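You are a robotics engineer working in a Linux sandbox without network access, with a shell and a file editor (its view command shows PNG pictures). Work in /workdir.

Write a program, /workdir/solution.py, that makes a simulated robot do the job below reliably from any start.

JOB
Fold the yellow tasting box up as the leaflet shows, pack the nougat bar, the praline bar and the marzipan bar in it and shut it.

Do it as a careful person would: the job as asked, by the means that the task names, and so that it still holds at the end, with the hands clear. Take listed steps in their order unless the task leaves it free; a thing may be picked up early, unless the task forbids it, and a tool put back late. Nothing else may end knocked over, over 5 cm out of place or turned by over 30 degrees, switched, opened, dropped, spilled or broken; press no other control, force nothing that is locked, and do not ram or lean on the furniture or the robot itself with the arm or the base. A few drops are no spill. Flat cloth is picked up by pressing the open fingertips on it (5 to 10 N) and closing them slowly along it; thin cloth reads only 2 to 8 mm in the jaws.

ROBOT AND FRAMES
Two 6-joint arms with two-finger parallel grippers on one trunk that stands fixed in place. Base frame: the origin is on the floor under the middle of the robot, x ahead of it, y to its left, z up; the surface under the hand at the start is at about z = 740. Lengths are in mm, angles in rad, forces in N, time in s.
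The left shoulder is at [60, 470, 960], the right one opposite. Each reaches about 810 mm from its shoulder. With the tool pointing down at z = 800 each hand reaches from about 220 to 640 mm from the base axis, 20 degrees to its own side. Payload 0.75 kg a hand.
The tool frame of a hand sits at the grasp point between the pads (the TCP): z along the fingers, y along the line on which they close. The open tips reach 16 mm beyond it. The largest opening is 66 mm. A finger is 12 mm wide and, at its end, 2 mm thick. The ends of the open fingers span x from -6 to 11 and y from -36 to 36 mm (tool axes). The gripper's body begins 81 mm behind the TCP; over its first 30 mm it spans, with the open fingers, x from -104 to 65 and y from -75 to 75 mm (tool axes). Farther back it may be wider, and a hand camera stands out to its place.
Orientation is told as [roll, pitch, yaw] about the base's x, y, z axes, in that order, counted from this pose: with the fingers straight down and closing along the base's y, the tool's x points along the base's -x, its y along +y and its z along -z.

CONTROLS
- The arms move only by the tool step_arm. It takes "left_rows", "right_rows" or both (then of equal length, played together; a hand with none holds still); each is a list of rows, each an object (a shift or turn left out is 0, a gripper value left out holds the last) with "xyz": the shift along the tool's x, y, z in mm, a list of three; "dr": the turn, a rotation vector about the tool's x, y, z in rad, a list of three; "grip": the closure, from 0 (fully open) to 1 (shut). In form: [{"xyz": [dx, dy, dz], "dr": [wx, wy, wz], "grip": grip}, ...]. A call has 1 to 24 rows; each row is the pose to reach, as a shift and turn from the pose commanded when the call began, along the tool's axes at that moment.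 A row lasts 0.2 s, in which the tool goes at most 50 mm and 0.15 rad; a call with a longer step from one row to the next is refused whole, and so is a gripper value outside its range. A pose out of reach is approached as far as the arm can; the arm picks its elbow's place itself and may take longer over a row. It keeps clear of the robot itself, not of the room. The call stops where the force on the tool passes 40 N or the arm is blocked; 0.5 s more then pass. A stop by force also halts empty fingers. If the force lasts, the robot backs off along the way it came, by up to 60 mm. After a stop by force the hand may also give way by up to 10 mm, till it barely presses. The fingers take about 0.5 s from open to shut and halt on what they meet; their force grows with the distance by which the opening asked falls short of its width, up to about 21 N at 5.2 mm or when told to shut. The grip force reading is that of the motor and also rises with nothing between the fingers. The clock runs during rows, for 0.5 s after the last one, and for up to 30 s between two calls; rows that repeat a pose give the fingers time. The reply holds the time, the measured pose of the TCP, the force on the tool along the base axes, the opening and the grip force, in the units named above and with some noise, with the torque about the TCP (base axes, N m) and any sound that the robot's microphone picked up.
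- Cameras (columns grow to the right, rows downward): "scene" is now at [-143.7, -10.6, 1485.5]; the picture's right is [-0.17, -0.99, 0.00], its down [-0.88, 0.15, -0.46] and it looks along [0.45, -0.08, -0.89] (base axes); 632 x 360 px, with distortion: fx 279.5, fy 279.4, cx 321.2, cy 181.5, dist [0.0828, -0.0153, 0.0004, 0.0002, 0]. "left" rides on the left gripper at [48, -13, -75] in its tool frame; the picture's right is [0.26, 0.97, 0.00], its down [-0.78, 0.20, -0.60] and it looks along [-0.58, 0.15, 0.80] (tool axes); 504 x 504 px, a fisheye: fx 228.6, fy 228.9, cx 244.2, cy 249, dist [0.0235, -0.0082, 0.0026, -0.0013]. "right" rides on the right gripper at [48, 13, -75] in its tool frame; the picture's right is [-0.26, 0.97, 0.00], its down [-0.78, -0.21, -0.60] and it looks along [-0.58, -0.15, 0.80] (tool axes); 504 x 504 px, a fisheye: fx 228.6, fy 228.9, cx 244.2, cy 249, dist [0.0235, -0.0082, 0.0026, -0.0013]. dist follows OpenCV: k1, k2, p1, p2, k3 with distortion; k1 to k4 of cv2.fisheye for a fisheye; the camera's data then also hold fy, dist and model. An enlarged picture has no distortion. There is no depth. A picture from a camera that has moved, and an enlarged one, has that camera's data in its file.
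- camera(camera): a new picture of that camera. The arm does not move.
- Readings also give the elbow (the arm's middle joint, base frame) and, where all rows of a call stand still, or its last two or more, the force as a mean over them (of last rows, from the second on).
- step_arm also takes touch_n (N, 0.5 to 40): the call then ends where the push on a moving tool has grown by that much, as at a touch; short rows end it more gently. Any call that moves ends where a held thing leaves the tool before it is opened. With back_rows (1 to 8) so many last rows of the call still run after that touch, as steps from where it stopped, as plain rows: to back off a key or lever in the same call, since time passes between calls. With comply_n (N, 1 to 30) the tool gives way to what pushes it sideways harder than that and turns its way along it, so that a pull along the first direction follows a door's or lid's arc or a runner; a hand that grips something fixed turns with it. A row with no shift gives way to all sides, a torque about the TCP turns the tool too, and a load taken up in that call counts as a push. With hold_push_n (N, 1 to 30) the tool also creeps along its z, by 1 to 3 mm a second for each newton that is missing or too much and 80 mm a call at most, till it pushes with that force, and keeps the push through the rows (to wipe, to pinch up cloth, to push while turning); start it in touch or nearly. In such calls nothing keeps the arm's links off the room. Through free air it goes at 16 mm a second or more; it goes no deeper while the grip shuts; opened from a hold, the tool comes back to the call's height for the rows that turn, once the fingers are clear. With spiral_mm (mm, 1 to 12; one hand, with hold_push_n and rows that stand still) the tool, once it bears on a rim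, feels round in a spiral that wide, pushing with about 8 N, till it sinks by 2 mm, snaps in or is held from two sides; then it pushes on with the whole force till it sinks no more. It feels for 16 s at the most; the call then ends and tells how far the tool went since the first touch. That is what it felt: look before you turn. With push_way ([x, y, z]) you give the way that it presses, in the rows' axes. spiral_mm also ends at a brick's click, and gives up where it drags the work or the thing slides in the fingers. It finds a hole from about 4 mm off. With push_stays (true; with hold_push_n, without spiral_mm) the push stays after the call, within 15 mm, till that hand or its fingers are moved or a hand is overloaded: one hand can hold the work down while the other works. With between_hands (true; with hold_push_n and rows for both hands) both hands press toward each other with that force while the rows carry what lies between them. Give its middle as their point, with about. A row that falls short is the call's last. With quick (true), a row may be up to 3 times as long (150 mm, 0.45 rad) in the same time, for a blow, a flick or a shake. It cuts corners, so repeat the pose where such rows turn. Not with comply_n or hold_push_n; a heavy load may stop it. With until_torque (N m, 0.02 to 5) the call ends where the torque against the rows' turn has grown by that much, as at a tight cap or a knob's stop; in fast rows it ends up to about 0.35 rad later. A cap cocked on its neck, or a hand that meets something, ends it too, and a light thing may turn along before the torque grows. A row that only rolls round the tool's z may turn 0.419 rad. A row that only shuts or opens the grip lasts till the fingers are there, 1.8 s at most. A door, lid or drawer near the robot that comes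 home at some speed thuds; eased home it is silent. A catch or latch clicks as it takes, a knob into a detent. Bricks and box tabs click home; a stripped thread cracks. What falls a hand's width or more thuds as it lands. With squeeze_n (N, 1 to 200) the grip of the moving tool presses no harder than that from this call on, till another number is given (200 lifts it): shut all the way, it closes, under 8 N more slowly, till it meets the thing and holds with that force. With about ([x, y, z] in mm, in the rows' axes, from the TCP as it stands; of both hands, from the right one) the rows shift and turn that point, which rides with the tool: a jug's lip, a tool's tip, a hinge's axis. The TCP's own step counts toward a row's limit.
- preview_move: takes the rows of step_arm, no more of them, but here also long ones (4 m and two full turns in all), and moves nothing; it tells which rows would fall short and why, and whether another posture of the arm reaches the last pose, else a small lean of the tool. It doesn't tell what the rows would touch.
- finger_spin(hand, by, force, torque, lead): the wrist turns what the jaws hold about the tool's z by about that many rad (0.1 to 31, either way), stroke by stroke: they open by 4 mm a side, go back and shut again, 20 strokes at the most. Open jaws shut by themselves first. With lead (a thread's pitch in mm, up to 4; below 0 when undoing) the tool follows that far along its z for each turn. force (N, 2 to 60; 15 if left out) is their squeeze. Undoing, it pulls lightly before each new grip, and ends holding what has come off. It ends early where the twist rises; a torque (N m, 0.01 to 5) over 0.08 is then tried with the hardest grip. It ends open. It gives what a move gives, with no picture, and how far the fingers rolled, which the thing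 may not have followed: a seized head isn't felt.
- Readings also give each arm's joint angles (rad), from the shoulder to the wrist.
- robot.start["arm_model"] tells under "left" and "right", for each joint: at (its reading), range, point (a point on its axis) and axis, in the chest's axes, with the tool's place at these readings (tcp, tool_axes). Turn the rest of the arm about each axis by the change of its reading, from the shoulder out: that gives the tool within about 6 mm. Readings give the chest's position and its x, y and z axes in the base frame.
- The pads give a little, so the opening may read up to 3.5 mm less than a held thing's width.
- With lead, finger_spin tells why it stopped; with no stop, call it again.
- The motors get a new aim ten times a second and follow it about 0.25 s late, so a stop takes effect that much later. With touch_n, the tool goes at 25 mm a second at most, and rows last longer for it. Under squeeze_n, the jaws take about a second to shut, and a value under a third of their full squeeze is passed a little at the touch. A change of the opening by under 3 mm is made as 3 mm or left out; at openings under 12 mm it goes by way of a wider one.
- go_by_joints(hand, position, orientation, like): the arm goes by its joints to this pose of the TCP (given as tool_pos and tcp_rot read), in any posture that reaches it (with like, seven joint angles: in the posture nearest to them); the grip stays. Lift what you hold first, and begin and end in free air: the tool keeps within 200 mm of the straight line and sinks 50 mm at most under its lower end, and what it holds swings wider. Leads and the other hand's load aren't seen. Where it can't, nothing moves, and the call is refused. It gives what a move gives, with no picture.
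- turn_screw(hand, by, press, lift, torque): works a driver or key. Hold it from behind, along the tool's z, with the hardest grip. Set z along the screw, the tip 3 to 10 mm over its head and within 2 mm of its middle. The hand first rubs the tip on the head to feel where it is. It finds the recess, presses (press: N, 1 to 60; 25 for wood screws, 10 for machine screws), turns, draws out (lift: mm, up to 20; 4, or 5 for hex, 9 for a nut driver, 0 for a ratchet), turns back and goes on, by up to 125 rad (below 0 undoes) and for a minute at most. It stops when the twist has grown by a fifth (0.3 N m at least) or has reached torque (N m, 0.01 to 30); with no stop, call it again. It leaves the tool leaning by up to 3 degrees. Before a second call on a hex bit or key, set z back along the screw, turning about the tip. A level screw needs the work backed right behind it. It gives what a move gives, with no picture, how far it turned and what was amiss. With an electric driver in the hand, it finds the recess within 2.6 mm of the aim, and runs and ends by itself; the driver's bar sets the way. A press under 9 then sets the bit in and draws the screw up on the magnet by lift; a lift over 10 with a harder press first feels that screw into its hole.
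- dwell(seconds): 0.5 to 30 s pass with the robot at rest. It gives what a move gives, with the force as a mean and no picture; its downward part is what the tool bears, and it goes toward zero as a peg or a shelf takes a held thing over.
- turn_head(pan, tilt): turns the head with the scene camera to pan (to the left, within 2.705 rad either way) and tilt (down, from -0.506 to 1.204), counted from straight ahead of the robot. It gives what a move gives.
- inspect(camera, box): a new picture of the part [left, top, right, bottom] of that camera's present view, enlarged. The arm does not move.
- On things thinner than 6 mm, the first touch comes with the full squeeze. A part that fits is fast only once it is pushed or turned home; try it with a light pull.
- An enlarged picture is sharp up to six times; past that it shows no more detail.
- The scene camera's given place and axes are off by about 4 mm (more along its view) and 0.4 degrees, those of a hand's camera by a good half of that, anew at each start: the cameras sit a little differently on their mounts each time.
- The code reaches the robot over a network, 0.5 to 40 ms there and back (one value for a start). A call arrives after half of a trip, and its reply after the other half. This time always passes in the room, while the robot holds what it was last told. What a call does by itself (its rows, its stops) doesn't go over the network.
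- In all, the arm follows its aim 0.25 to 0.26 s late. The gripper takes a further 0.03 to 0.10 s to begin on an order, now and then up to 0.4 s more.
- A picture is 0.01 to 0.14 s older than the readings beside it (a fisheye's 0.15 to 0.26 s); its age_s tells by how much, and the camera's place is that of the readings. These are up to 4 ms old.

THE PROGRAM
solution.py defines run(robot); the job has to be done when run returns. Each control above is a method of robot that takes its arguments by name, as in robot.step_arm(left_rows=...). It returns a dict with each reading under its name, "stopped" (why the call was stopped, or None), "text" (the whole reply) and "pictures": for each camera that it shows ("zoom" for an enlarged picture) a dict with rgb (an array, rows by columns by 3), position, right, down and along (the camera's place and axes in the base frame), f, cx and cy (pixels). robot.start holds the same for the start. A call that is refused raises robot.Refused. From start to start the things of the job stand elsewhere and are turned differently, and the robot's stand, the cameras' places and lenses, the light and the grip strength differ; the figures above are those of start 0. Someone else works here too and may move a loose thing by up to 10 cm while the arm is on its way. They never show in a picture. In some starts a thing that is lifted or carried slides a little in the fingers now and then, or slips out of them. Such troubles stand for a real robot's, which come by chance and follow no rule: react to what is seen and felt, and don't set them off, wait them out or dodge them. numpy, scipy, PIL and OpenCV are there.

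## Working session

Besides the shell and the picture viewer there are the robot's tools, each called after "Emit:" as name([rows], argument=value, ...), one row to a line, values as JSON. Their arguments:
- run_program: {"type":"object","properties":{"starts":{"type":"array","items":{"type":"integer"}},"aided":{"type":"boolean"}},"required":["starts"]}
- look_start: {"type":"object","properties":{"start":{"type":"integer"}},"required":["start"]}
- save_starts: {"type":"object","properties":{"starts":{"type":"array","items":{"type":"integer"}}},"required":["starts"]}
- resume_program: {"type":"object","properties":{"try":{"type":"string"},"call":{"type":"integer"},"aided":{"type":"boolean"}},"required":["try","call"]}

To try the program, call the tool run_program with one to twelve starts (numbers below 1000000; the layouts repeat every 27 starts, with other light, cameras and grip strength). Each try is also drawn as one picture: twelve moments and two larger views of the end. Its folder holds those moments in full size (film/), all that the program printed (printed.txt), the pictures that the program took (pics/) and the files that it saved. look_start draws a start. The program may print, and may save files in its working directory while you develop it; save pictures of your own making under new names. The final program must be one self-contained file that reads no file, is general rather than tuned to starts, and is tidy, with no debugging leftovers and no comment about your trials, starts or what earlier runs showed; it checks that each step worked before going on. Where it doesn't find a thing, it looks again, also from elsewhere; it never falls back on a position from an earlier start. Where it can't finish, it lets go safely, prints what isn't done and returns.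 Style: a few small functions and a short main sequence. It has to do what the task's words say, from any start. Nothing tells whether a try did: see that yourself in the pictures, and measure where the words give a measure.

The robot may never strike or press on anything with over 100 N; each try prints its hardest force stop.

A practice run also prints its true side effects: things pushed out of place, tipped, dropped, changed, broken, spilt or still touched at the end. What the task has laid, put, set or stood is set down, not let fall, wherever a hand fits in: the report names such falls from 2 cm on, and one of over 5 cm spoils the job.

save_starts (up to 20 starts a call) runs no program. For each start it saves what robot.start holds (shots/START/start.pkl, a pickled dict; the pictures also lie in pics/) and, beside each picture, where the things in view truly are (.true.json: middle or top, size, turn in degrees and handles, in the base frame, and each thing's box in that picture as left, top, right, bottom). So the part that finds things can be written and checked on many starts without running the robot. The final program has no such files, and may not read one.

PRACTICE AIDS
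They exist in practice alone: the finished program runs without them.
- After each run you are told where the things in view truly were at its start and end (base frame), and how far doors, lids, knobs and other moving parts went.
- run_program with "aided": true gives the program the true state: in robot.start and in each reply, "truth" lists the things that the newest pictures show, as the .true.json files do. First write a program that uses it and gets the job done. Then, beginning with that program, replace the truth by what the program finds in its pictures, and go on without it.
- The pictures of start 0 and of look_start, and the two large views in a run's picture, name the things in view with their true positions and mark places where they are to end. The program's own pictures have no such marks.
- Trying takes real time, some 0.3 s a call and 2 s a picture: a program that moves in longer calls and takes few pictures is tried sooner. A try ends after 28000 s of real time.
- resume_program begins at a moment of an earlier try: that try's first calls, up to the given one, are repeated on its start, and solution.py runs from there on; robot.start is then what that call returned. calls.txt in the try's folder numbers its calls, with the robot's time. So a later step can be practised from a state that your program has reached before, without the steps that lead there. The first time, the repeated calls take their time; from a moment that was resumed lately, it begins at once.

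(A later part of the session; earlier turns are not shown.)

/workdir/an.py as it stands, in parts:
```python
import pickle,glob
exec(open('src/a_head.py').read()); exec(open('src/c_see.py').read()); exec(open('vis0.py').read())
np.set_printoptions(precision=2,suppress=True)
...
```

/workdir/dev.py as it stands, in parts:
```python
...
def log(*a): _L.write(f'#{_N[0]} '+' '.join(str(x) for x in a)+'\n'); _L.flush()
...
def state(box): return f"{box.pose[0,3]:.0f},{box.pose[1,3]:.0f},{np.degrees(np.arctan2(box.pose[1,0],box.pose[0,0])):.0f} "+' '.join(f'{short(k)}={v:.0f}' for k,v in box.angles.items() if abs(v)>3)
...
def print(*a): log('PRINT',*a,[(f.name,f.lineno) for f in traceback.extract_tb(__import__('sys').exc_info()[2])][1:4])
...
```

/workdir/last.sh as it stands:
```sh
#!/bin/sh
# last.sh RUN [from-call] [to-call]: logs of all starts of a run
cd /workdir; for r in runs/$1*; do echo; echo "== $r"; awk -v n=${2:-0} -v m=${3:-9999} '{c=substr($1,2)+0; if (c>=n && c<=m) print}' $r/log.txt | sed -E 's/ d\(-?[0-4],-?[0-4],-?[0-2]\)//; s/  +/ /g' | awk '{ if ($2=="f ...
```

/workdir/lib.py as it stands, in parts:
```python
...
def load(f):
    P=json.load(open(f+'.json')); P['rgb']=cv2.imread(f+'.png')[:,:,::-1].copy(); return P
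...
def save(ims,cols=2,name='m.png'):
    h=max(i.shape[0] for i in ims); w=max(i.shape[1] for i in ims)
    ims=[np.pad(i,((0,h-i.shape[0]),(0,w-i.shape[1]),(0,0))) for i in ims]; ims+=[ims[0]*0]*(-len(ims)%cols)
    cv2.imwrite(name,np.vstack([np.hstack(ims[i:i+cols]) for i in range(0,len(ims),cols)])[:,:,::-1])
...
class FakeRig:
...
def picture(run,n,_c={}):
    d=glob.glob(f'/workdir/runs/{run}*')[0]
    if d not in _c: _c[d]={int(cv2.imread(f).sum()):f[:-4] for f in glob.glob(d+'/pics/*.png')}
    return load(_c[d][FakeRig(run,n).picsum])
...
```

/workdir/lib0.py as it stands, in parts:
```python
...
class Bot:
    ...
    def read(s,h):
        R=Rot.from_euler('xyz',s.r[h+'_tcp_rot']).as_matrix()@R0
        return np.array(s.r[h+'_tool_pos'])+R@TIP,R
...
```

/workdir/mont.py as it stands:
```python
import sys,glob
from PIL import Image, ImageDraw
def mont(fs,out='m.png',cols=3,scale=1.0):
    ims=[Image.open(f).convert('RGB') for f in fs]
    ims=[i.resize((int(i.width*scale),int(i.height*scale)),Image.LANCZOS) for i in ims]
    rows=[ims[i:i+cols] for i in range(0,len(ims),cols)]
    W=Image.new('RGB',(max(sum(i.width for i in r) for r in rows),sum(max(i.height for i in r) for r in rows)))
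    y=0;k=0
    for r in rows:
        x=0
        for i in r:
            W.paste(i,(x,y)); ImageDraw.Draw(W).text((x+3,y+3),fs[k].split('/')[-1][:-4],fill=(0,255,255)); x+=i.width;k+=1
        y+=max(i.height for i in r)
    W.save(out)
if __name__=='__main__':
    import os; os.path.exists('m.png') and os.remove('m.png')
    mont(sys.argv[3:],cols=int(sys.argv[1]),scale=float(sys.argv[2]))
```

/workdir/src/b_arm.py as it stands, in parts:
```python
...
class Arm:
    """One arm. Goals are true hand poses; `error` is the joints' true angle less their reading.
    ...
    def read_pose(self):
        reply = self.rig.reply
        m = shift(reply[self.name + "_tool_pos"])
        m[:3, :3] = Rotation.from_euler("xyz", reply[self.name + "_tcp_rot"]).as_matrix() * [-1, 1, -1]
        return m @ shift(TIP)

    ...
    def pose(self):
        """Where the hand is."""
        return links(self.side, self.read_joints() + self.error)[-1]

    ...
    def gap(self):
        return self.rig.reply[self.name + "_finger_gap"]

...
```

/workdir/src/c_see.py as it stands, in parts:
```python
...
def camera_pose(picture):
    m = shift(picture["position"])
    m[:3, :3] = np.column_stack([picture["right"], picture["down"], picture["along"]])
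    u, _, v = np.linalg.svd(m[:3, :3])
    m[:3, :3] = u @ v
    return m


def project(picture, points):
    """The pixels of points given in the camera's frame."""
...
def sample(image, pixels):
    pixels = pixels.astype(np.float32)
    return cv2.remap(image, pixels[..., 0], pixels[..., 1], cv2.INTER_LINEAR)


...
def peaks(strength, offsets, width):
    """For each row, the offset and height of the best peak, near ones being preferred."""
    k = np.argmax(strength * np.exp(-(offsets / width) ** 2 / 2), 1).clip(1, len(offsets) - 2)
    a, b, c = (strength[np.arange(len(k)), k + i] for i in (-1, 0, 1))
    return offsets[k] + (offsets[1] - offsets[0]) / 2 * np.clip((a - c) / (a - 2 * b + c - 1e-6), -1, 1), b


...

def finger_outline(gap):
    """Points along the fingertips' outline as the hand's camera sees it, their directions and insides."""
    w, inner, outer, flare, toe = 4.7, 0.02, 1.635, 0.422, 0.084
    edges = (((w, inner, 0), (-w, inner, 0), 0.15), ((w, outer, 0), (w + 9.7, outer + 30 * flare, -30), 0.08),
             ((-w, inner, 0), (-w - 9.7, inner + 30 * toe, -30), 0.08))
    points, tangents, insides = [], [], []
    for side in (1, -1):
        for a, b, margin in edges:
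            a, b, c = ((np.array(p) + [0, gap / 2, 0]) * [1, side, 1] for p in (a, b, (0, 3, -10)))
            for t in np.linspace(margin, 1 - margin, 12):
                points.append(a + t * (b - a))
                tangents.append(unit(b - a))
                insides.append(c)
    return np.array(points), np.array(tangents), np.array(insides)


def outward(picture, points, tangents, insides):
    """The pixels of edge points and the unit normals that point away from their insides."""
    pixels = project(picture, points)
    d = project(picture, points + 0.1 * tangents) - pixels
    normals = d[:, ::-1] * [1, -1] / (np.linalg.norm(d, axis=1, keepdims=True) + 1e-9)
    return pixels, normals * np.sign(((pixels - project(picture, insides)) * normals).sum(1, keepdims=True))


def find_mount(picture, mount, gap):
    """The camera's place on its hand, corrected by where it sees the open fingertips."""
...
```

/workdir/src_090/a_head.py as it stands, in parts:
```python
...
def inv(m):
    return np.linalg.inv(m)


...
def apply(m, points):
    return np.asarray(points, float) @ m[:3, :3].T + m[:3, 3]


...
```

View /workdir/m.png

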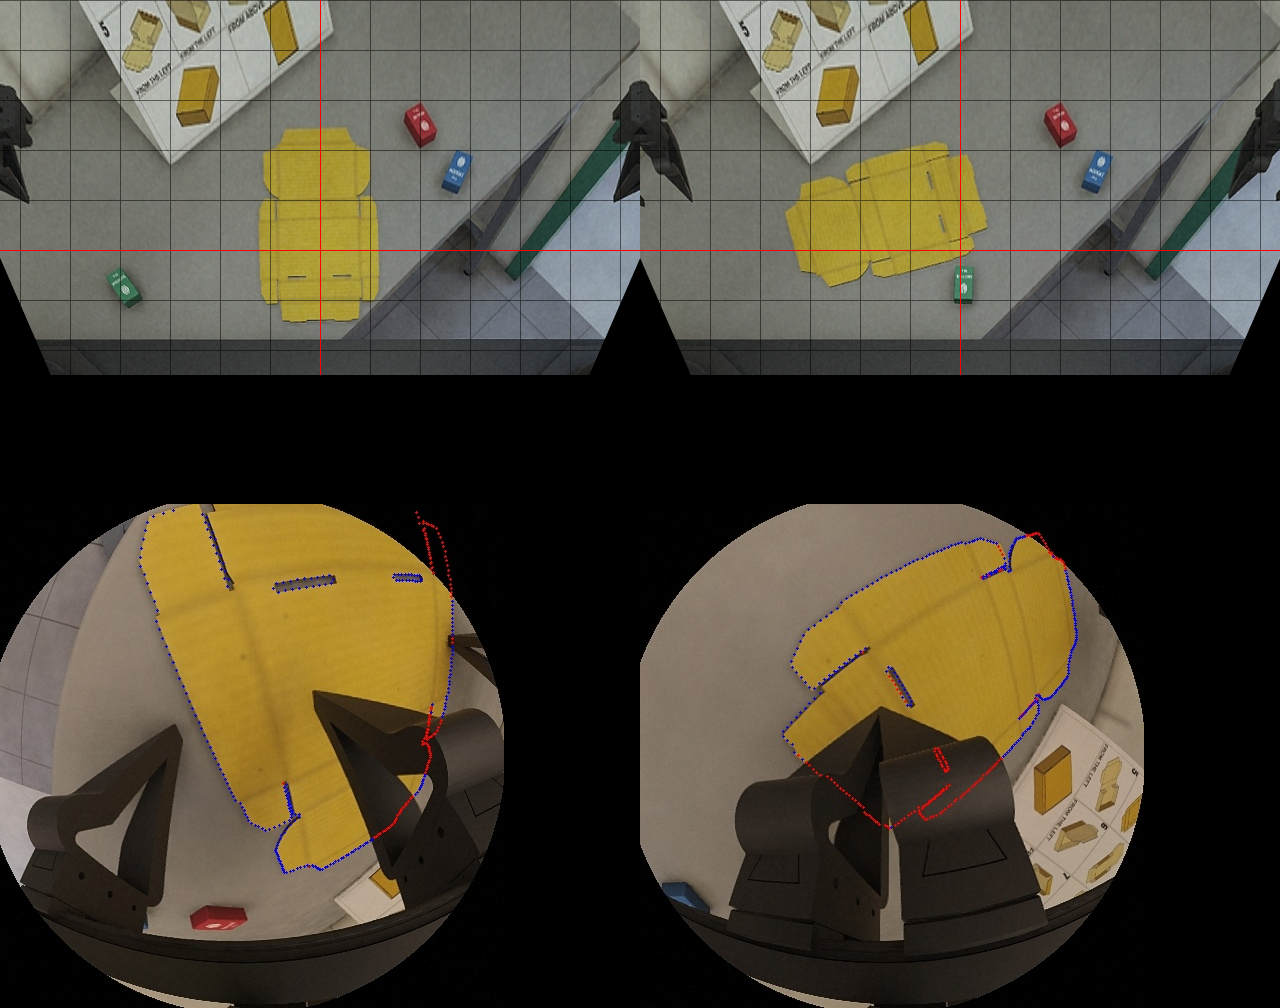

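```bash
cd /workdir && cat > t14.py <<'E'
from lib import *
ims=[]
def dm(P,m,gap):
    im=cv2.resize(P['rgb'],None,fx=2,fy=2,interpolation=cv2.INTER_CUBIC); pts=project(P,apply(inv(m),finger_outline(gap)[0]))
    im=np.uint8(255*(im/255.)**.6)
    for p in pts: cv2.circle(im,tuple(int(round(v)) for v in (p+.5)*2-.5),1,(255,0,0),-1)
    return im[330:760,100:900]
for k,n in (7,'right'),(9,'left'),(12,'left'):
    s=pickle.load(open(f'shots/{k}/start.pkl','rb')); a=Arm(SimpleNamespace(reply=s),n); P=s['pictures'][n]; m0=inv(a.read_pose())@camera_pose(P); m=find_mount(P,m0,a.gap())
    ims.append(dm(P,m,a.gap()))
    if k==7:
        P=picture('091_start7',103); m=find_mount(P,m0,66); print(m[:3,3]); ims.append(dm(P,m,66))
save(ims)
E
python3 t14.py
```

```text
[ 47.6  13.  -94.4]
```

View /workdir/m.png

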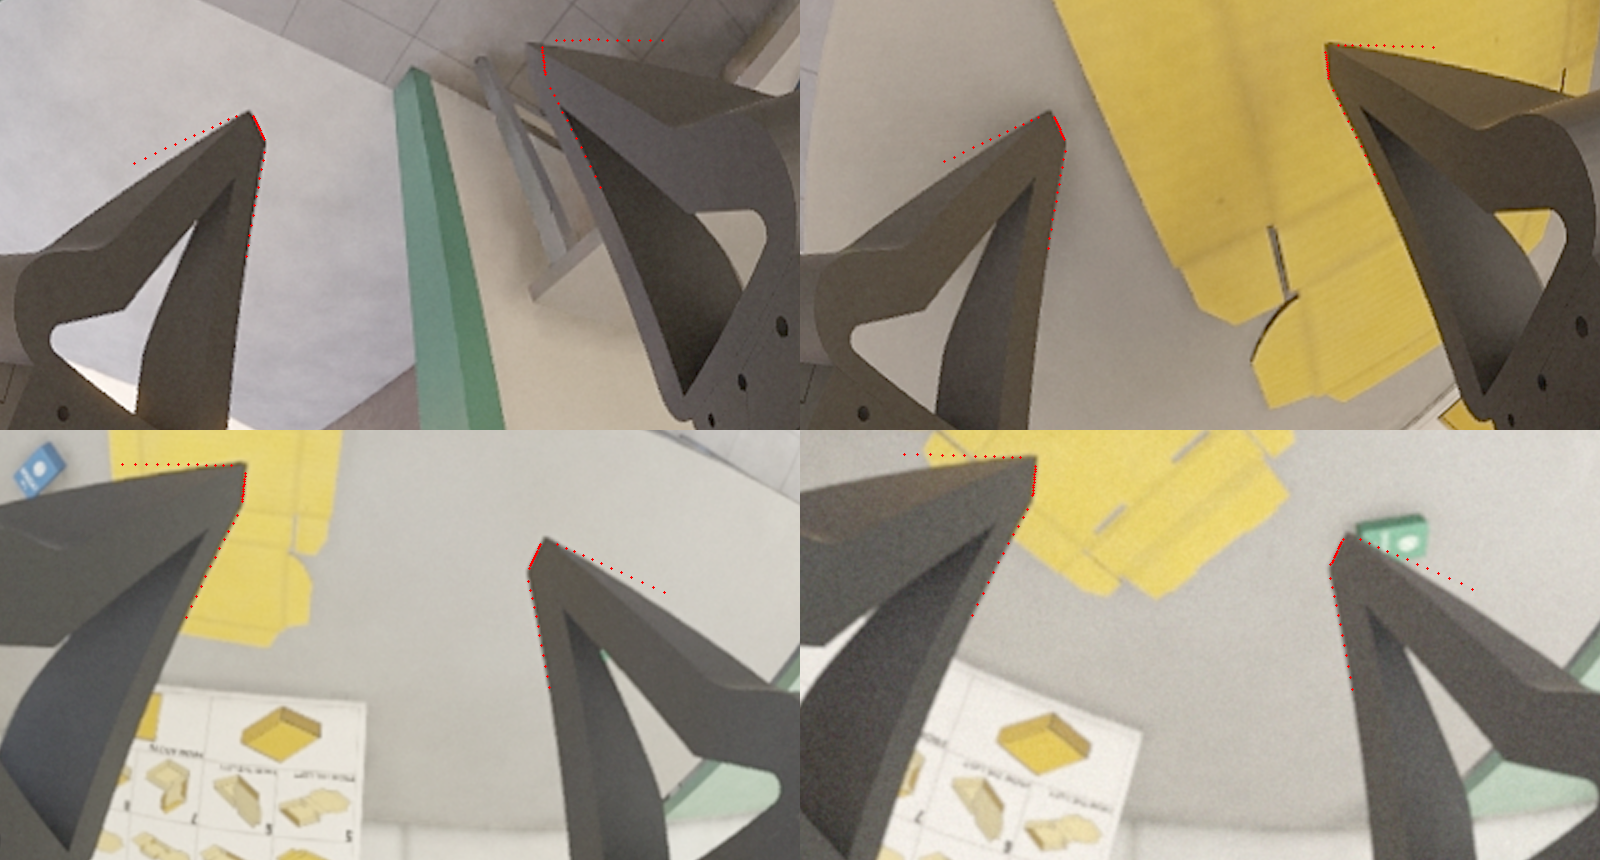

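```bash
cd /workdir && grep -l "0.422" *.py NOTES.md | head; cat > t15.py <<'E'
from lib import *
import lib,re
D=[]
for k in range(14):
    s=pickle.load(open(f'shots/{k}/start.pkl','rb'))
    for n in 'left','right':
        a=Arm(SimpleNamespace(reply=s),n); P=s['pictures'][n]; m0=inv(a.read_pose())@camera_pose(P)
        if (k,n)==(7,'right'): P=picture('091_start7',103)
        D.append((k,n,P,m0,a.gap(),find_mount(P,m0,a.gap())))
def res(P,m,gap,reach=12):
    light = cv2.GaussianBlur(np.log(P["rgb"].mean(2, dtype=np.float32) + 20), (0, 0), 0.7)
    points, tangents, insides = finger_outline(gap); view=inv(m)
    pixels, normals = outward(P, apply(view, points), tangents @ view[:3, :3].T, apply(view, insides))
    offsets = np.arange(-reach - 0.5, reach + 0.6, 0.5)
    profile = sample(light, pixels[:, None] + offsets[:, None] * normals[:, None])
    return peaks(profile[:, 2:] - profile[:, :-2], offsets[1:-1], reach)[0]
for n in 'left','right':
    R=np.array([res(P,m,g) for k,nn,P,m0,g,m in D if nn==n]); print(n); print(np.median(R,0).reshape(6,12))
for k,n,P,m0,g,m in D:
    zs=[]
    for f in glob.glob(f'runs/09[01]_start{k}/log.txt'):
        last=None
        for l in open(f):
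            if 'raise_front' in l or 'pry_front' in l: break
            if ' look ' in l: last=l.split()[2]
            if 'held (-38' in l or 'held (38' in l:
                if last==n[0]: zs.append(int(l.strip()[:-1].split(',')[-1]))
    if zs: print(k,n,m[:3,3],zs)
E
python3 t15.py
```

```text
solution.py
left
[[ 0.  -0.   0.   0.   0.  -0.   0.  -0.   0.1 -0.   0.   0. ]
 [ 0.3 -0.3 -0.7 -1.3 -1.8 -2.5 -3.1 -3.9 -4.5 -5.4 -6.  -6.8]
 [-0.3 -0.2 -0.2 -0.1 -0.1  0.   0.   0.   0.1  0.1  0.1  0.2]
 [ 0.1  0.2  0.2  0.1  0.2  0.1  0.2  0.1  0.1  0.1  0.2  0.2]
 [ 0.8  0.4 -0.1 -0.8 -1.5 -2.3 -3.  -3.8 -4.7 -5.6 -6.5 -7.3]
 [-0.2 -0.2 -0.2 -0.2 -0.2 -0.1 -0.1 -0.1 -0.2 -0.2 -0.1 -0.1]]
right
[[-0.  -0.   0.   0.1  0.1  0.1  0.2  0.3  0.3  0.2  0.2  0.2]
 [ 1.1  0.5 -0.1 -0.8 -1.5 -2.2 -2.9 -3.8 -4.7 -5.3 -6.3 -7.3]
 [-0.2 -0.1 -0.1 -0.1 -0.1 -0.2 -0.1 -0.1 -0.2 -0.1 -0.2 -0.1]
 [ 0.   0.1 -0.   0.  -0.   0.  -0.   0.  -0.   0.1 -0.   0. ]
 [ 0.5  0.2 -0.5 -0.9 -1.5 -2.2 -2.9 -3.6 -4.3 -4.9 -5.7 -6.4]
 [-0.2 -0.2 -0.3 -0.3 -0.1 -0.1 -0.   0.   0.   0.3  0.2  0.2]]
0 left [ 44.8 -10.3 -89.5] [5, 4, 5, 4]
0 right [ 44.   14.8 -95.9] [6, 5, 5, 6, 5, 5]
1 left [ 40.8 -12.5 -88.5] [2, 2]
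1 right [ 41.3  13.6 -86.3] [6, 5, 5]
2 left [ 44.4 -13.2 -87.2] [7, 7]
2 right [ 46.4  13.5 -91.4] [5, 4, 4]
3 left [ 44.8 -13.  -92.4] [4, 4]
3 right [ 44.3  11.8 -90.5] [4, 5, 4]
4 left [ 44.  -12.9 -91.9] [7, 6]
4 right [ 44.3  12.7 -93.4] [5, 4, 4]
5 left [ 41.8 -12.5 -92.1] [5, 5]
5 right [ 42.    9.9 -89.6] [6, 5, 5]
6 left [ 48.5 -11.5 -91.7] [6, 6]
6 right [ 42.3  12.3 -87.9] [5, 4, 3]
8 left [ 45.8 -12.9 -90.9] [0, 0]
8 right [ 43.8  11.7 -93.1] [6, 4, 6]
9 left [ 42.2 -12.7 -87. ] [6, 5]
9 right [ 46.1  16.1 -90.7] [4, 4, 3]
10 left [ 43.8 -13.4 -91.5] [4, 4]
10 right [ 44.2  11.6 -91.7] [4, 4, 3]
```

```bash
cd /workdir && cat > t16.py <<'E'
from lib import *
for d in sorted(glob.glob('runs/09[01]*')):
    S=pickle.load(open(d+'/state.pkl','rb')); L=open(d+'/log.txt').read().split('after 1')[0].split('\n'); o=[]
    for l in L:
        if ' look r' in l:
            n=int(l.split()[0][1:])+1; r=FakeRig(d[5:],n); o.append([r.left.pose()[2,3]-740,r.right.pose()[2,3]-740])
    o=np.array(o); print(d,*o.T)
E
python3 t16.py; cat > t17.py <<'E'
exec(open('t15.py').read().split("def res")[0])
import lib,inspect
src=open('src/c_see.py').read(); src=src[src.index('def finger_outline'):src.index('def outward')]
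def setp(p): exec(src.replace('4.7, 0.02, 1.635, 0.422, 0.084',', '.join(map(str,p))),lib.__dict__)
def res(P,m,gap,reach=3):
    light = cv2.GaussianBlur(np.log(P["rgb"].mean(2, dtype=np.float32) + 20), (0, 0), 0.7)
    points, tangents, insides = lib.finger_outline(gap); view=inv(m)
    pixels, normals = outward(P, apply(view, points), tangents @ view[:3, :3].T, apply(view, insides))
    offsets = np.arange(-reach - 0.5, reach + 0.6, 0.5)
    profile = sample(light, pixels[:, None] + offsets[:, None] * normals[:, None])
    return peaks(profile[:, 2:] - profile[:, :-2], offsets[1:-1], reach)[0]
for p in (4.7,0.02,1.635,0.422,0.084),(4.7,0.02,1.635,0.3,0.084),(4.7,0.02,2,0.25,0.084),(4.7,0.02,2,0.2,0.084),(4.7,0.02,2,.6,0.084),(4.7,0.02,2,.7,0.084):
    setp(p); M=[find_mount(P,m0,g) for k,n,P,m0,g,m in D]; R=np.array([res(d[2],m,d[4]) for d,m in zip(D,M)]); dm=np.array([(m-d[3])[:3,3] for d,m in zip(D,M)])
    print(p,np.abs(R).mean().round(2),dm.mean(0),dm.std(0),np.median(R,0).reshape(2,3,12).mean(0)[:,[0,5,11]].ravel())
E
python3 t17.py
```

```text
runs/090_start0 [5.  4.9 4.2] [5.2 5.1 5.3]
runs/090_start1 [1.5 2.1 3.4 3.3 2.7] [7.1 6.7 6.4 5.8 5.5]
runs/090_start2 [7.8 8.8 7.3] [5.5 4.2 3.9]
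runs/090_start3 [4.  4.4 3.8 4.3] [3.1 3.6 4.2 3.4]
runs/090_start5 [5.7 6.1 5.2 4.8 5.1] [5.3 4.6 5.5 4.6 4.6]
runs/090_start6 [6.9 5.8 5.7] [3.9 2.9 3. ]
runs/091_start0 [4.6 4.5 4.2] [5.  5.3 5.1]
runs/091_start10 [4.6 5.  5. ] [3.  2.9 3.4]
runs/091_start4 [8.2 7.2 8.  7.7] [3.3 4.5 4.3 4.3]
runs/091_start7 [3.9 5.6 5.  4.9] [13.2 11.9 13.  12. ]
runs/091_start8 [-3.3 -0.4  0.5] [5.8 7.4 6. ]
runs/091_start9 [6.  6.3] [4.  4.1]
(4.7, 0.02, 1.635, 0.422, 0.084) 0.63 [-0.1  1.   0.2] [2.2 1.4 2.7] [ 0.   0.   0.1  0.5 -2.2 -0.2 -0.2 -0.1  0.1]
(4.7, 0.02, 1.635, 0.3, 0.084) 0.6 [-0.1  1.   0.2] [2.2 1.4 2.7] [ 0.   0.1  0.1  0.8 -1.1 -2.2 -0.2 -0.1  0. ]
(4.7, 0.02, 2, 0.25, 0.084) 0.56 [-0.1  1.   0.2] [2.2 1.4 2.7] [ 0.   0.1  0.1  0.7 -0.9 -2.2 -0.2 -0.2 -0. ]
(4.7, 0.02, 2, 0.2, 0.084) 0.48 [-0.1  1.   0.2] [2.2 1.4 2.7] [ 0.   0.1  0.1  0.8 -0.5 -2.2 -0.2 -0.1 -0. ]
(4.7, 0.02, 2, 0.6, 0.084) 0.66 [-0.1  1.   0.2] [2.2 1.4 2.7] [ 0.   0.1  0.1  0.1 -2.2  0.8 -0.2 -0.1  0.1]
(4.7, 0.02, 2, 0.7, 0.084) 0.65 [-0.1  1.   0.2] [2.2 1.4 2.7] [ 0.   0.   0.1 -0.1 -2.2  0.4 -0.2 -0.1  0. ]
```

```bash
cd /workdir && python3 - <<'E'
s=open('t17.py').read()
s=s.replace("def setp(p): exec(src.replace('4.7, 0.02, 1.635, 0.422, 0.084',', '.join(map(str,p))),lib.__dict__)","def setp(p): exec(src.replace('4.7, 0.02, 1.635, 0.422, 0.084',', '.join(map(str,p[:5]))).replace('(w + 9.7, outer',f'(w + {p[5]}, outer'),lib.__dict__)")
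s=s[:s.index('for p in')]+"for p in [(4.7,0.02,1.635,0.422,0.084,a) for a in (3,4,5,6)]+[(4.7,0.02,o,0.422,0.084,5) for o in (1,2.5)]:"+s[s.index('\n    setp(p)'):]
s+='''    if p[5]==5 and p[2]==1.635: print(*[f'{d[0]}{d[1][0]} {(m-d[5])[:3,3]}' for d,m in zip(D,M)])
'''
open('t17.py','w').write(s)
E
python3 t17.py
```

```text
(4.7, 0.02, 1.635, 0.422, 0.084, 3) 0.74 [-0.3  1.   0.1] [2.1 1.4 2.7] [-0.  -0.   0.   1.3  2.2 -1.5 -0.1  0.   0.1]
(4.7, 0.02, 1.635, 0.422, 0.084, 4) 0.8 [-0.8  1.  -0. ] [2.2 1.4 2.7] [-0.1 -0.1 -0.1  0.   1.9  2.2  0.2  0.4  0.5]
(4.7, 0.02, 1.635, 0.422, 0.084, 5) 0.58 [-1.   1.  -0.1] [2.2 1.4 2.7] [-0.2 -0.1 -0.1 -0.4  0.5  1.9  0.5  0.5  0.7]
0l [-1.1 -0.1 -0.2] 0r [-1.1  0.1 -0.3] 1l [-1.  -0.1 -0.2] 1r [-0.8  0.1 -0.3] 2l [-1.  -0.1 -0.2] 2r [-1.   0.1 -0.2] 3l [-0.7 -0.  -0.2] 3r [-0.9  0.1 -0.3] 4l [-0.7 -0.  -0.2] 4r [-0.8  0.1 -0.2] 5l [-0.6 -0.  -0.2] 5r [-0.8  0.1 -0.3] 6l [-0.6 -0.1 -0.2] 6r [-0.9  0.1 -0.2] 7l [-0.9 -0.1 -0.2] 7r [-1.1  0.1 -0.2] 8l [-1.  -0.2 -0.2] 8r [-1.   0.1 -0.2] 9l [-0.9 -0.1 -0.2] 9r [-1.   0.1 -0.3] 10l [-1.  -0.1 -0.3] 10r [-0.9  0.1 -0.3] 11l [-0.6 -0.  -0.2] 11r [-0.5  0.  -0.3] 12l [-0.8 -0.1 -0.2] 12r [-0.7 -0.  -0.2] 13l [-1.  -0.1 -0.3] 13r [-0.7 -0.1 -0.2]
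(4.7, 0.02, 1.635, 0.422, 0.084, 6) 0.31 [-0.6  1.1 -0.1] [2.2 1.4 2.7] [-0.2 -0.2 -0.1 -0.   0.1  0.3  0.3  0.4  0.4]
(4.7, 0.02, 1, 0.422, 0.084, 5) 0.64 [-1.2  1.  -0. ] [2.2 1.4 2.7] [-0.1 -0.1 -0.1 -0.5  0.6  2.   0.6  0.8  0.9]
(4.7, 0.02, 2.5, 0.422, 0.084, 5) 0.49 [-0.7  1.  -0.1] [2.2 1.4 2.7] [-0.1 -0.1 -0.1 -0.5  0.5  1.8  0.3  0.4  0.4]
```

```bash
cd /workdir && cat > t18.py <<'E'
from lib import *
import re
for d in sorted(glob.glob('runs/09[01]*')+glob.glob('runs/089*')):
    T=open(d+'/log.txt').read(); L=T.split('after 1')[0].split('\n'); o=[]
    for l in L:
        if ' look r' in l:
            n=int(l.split()[0][1:])+1; r=FakeRig(d[5:],n); o.append([r.left.pose()[2,3]-740,r.right.pose()[2,3]-740])
    m=re.search(r'#(\d+) +f \S+ aim \(37,-3\)',T)
    if m and o:
        r=FakeRig(d[5:],int(m[1])); print(d,np.median(o,0),round(apply(r.right.pose(),-33.5*Y)[2]-740,1))
E
python3 t18.py
```

```text
runs/090_start0 [4.9 5.2] 2.5
runs/090_start1 [2.7 6.4] 2.8
runs/090_start2 [7.8 4.2] 2.0
runs/090_start3 [4.1 3.5] 1.7
runs/090_start5 [5.2 4.6] 2.8
runs/090_start6 [5.8 3. ] 0.4
runs/091_start0 [4.5 5.1] 2.8
runs/091_start10 [5. 3.] 1.4
runs/091_start4 [7.8 4.3] 2.4
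runs/091_start8 [-0.4  6. ] 4.0
runs/091_start9 [6.2 4.1] 0.9
```

```bash
cd /workdir && python3 mont.py 3 0.9 runs/091_start0/v320.jpg runs/091_start0/v332.jpg runs/091_start0/v34[0-5].jpg runs/091_start10/v362.jpg runs/091_start10/v377.jpg runs/091_start10/v408.jpg runs/091_start10/v25[0-7].jpg; W=600 ./last.sh 091_start8 248 380; W=600 ./last.sh 091_start4 216 330;  W=600 ./last.sh 091_start9 186 300
```

```text
== runs/091_start8
 | survey 0.03 402,22,-91 d(-2,-7,-0)
#248 MARK after 3 fold_ears t 391.3 real 412
#248 raise_front | look l [1,1,2] 0.02 402,22,-91 d(-4,-6,0) RBE=84 | look r [-3,2,-4] 0.01 430,5,-90 tilt1 d(-6,-7,-0) RFE=83/89 (84,4)/(84,5) (66,2)/(66,2) | look l [-3,-3,-4] 0.01 431,6,-89 tilt2 d(-5,-7,-2) | held (-38, 22) [-45,22,-2] (-1,26)/(-2,28) | peek 433,13,-88 d(-7,-14,-3) FW=91/0 LFE=94/85 RFE=98/83 (63,18)/(62,22) | peek NEAR 10 rail-finger 267 | survey 0.03 433,13,-88 d(-2,-7,-0) LFE=85 RFE=83
#274 bend_inner_wall | look l [2,1,3] 0.01 433,13,-88 d(-3,-7,-0) FW=48 | held (-38, 22) [-42,21,0] | look r [4,-2,5] 0.01 432,17,-88 d(-2,-7,-1) | look r [-1,2,-2] 0.01 434,17,-85 d(-1,-7,-2) WT=48 FW=41 | peek NEAR 13 rail-dummy 282 | survey 0.04 434,17,-85 d(-3,-7,-1)
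#291 lock_front | look l [0,0,0] 0.01 434,17,-85 d(-3,-7,-1) | held (-38, 22) [-41,20,1] | look r [1,-1,1] 0.01 433,19,-86 d(-2,-7,-1) | look l [-2,-3,0] 0.02 434,21,-86 d(-4,-7,-0) RFE=90 IW=110 FW=90 WT=71 LFE=90 LS=88
#318 TXT heard: click, click | survey 0.02 432,26,-86 d(-2,-8,-1) RS=89 WT=87
#322 MARK after 4 fold_front t 516.5 real 565
#323 bar nougat [ 587. -367.] nou(589,-360,750,-54) pra(485,-292,750,-174) mar(414,379,750,87)
#325 slide | look r [0,-1,-2] 0.03 432,26,-86 d(-2,-7,-1) IW=92 | survey 0.03 388,-49,1 d(-0,-8,-0)
#338 raise_back | look r [0,1,1] 0.01 388,-49,1 d(-1,-7,-1) | look l [-2,-2,-1] 0.02 388,-47,1 d(-2,-6,-0) IW=96 | survey 0.04 388,-48,1 d(-1,-7,-1) WT=83
#358 raise_back | look r [0,-1,0] 0.02 388,-48,1 d(-1,-7,-1) BW=37 | look l [0,1,0] 0.05 388,-47,1 d(-2,-9,-0) IW=98/91 | survey 0.03 386,-46,1 d(-1,-8,-1) WT=82/88 IW=97/91
#378 MARK after 5 fold_back t 632.1 real 690
#378 bend_on_lid left lid flap 95 (0, 162) 90

== runs/091_start4
 | survey 0.01 405,4,-88 RBE=83
#216 MARK after 3 fold_ears t 339.4 real 385
#216 raise_front | look l [0,0,0] 0.02 405,4,-88 | look r [-1,0,-3] 0.02 430,-2,-89 d(-6,1,-1) (86,5)/(84,5) (68,0)/(66,2) | look l [-3,-4,-6] 0.01 430,1,-89 tilt2 | held (-38, 22) [-43,22,1] (0,24)/(-2,28) | peek 431,6,-89 d(-5,-6,-2) FW=92/0 LS=78 LFE=101/85 RFE=106/86 (62,16)/(62,22) | peek NEAR 10 rail-finger 236 | survey 0.02 431,6,-89 RFE=83 LFE=83
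#243 bend_inner_wall | look l [1,3,5] 0.01 431,6,-89 FW=48 | held (-38, 22) [-40,21,6] | look r [2,0,3] 0.02 431,7,-88 | look r [0,0,0] 0.02 432,8,-87 WT=51 FW=44 | peek NEAR 14 rail-dummy 252 | survey 0.02 432,8,-87
#261 lock_front | look l [1,1,1] 0.01 432,8,-87 | held (-38, 22) [-39,21,7] | look r [-1,0,1] 0.02 432,8,-87 | look l [1,-3,3] 0.02 431,12,-87 RFE=90 FW=90 IW=114 WT=66 RS=87 LFE=90 LS=87
#288 TXT heard: click, click | survey 0.01 432,10,-87
#292 MARK after 4 fold_front t 463.6 real 537
#293 bar nougat [ 372. -273.] nou(370,-277,750,1) pra(570,-272,750,-176) mar(487,314,750,-165)
#295 slide | look r [1,1,-2] 0.03 432,10,-87 WT=85 IW=93 | survey 0.02 388,-57,0
#309 raise_back | look r [-1,0,0] 0.01 388,-57,0 | look l [2,2,0] 0.02 387,-57,0 | survey 0.02 385,-55,0
#329 MARK after 5 fold_back t 534.0 real 615
#329 bend_on_lid left lid flap 95 (0, 162) 90

== runs/091_start9
 | survey 0.03 395,-7,-89 RBE=83
#186 MARK after 3 fold_ears t 303.9 real 349
#186 raise_front | look l [-2,-1,0] 0.02 395,-7,-89 | look r [-3,-2,-3] 0.01 426,-3,-91 tilt2 (86,1)/(84,5) (68,-1)/(66,2) | look l [-4,-4,-2] 0.01 427,0,-90 tilt2 | held (-38, 22) [-42,22,3] (-2,25)/(-2,28) | peek 428,3,-90 d(-4,-6,-1) FW=92/-0 LFE=96/83 RFE=100/87 (62,19)/(62,22) | peek NEAR 10 rail-finger 205 | survey 0.03 429,3,-90 LFE=81 RFE=86
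#212 bend_inner_wall | look l [4,4,2] 0.01 429,3,-90 FW=48 | held (-38, 22) [-40,24,6] | look r [5,0,3] 0.01 429,4,-91 | look r [0,1,0] 0.02 432,4,-86 WT=50/38 FW=33/44 | survey 0.06 432,4,-86
#230 lock_front | look l [1,1,0] 0.01 432,4,-86 WT=50/38 | held (-38, 22) [-39,23,6] | look r [0,1,-1] 0.01 433,4,-86 WT=50/39 | look l [2,1,-3] 0.02 431,6,-86 tilt1 RFE=90 IW=116 FW=90 WT=64/70 RS=87 LFE=90 LS=87
#256 TXT heard: click, click | survey 0.02 429,9,-86 d(5,3,-0)
#261 MARK after 4 fold_front t 429.5 real 495
#262 bar nougat [ 440. -328.] nou(434,-333,750,38) pra(618,-309,750,114) mar(544,343,750,-80)
#264 slide | look r [3,-1,-2] 0.03 429,9,-86 WT=87 IW=92 | survey 0.03 378,-57,0 d(5,3,1)
#277 raise_back | look r [-2,1,1] 0.00 378,-57,0 d(5,2,0) | look l [2,0,3] 0.02 378,-59,0 d(5,3,1) IW=95 | survey 0.04 378,-57,0 WT=82
#297 MARK after 5 fold_back t 500.3 real 568
#297 bend_on_lid left lid flap 95 (0, 162) 90 | look l [-1,-1,0] 0.01 378,-57,0 BW=40
```

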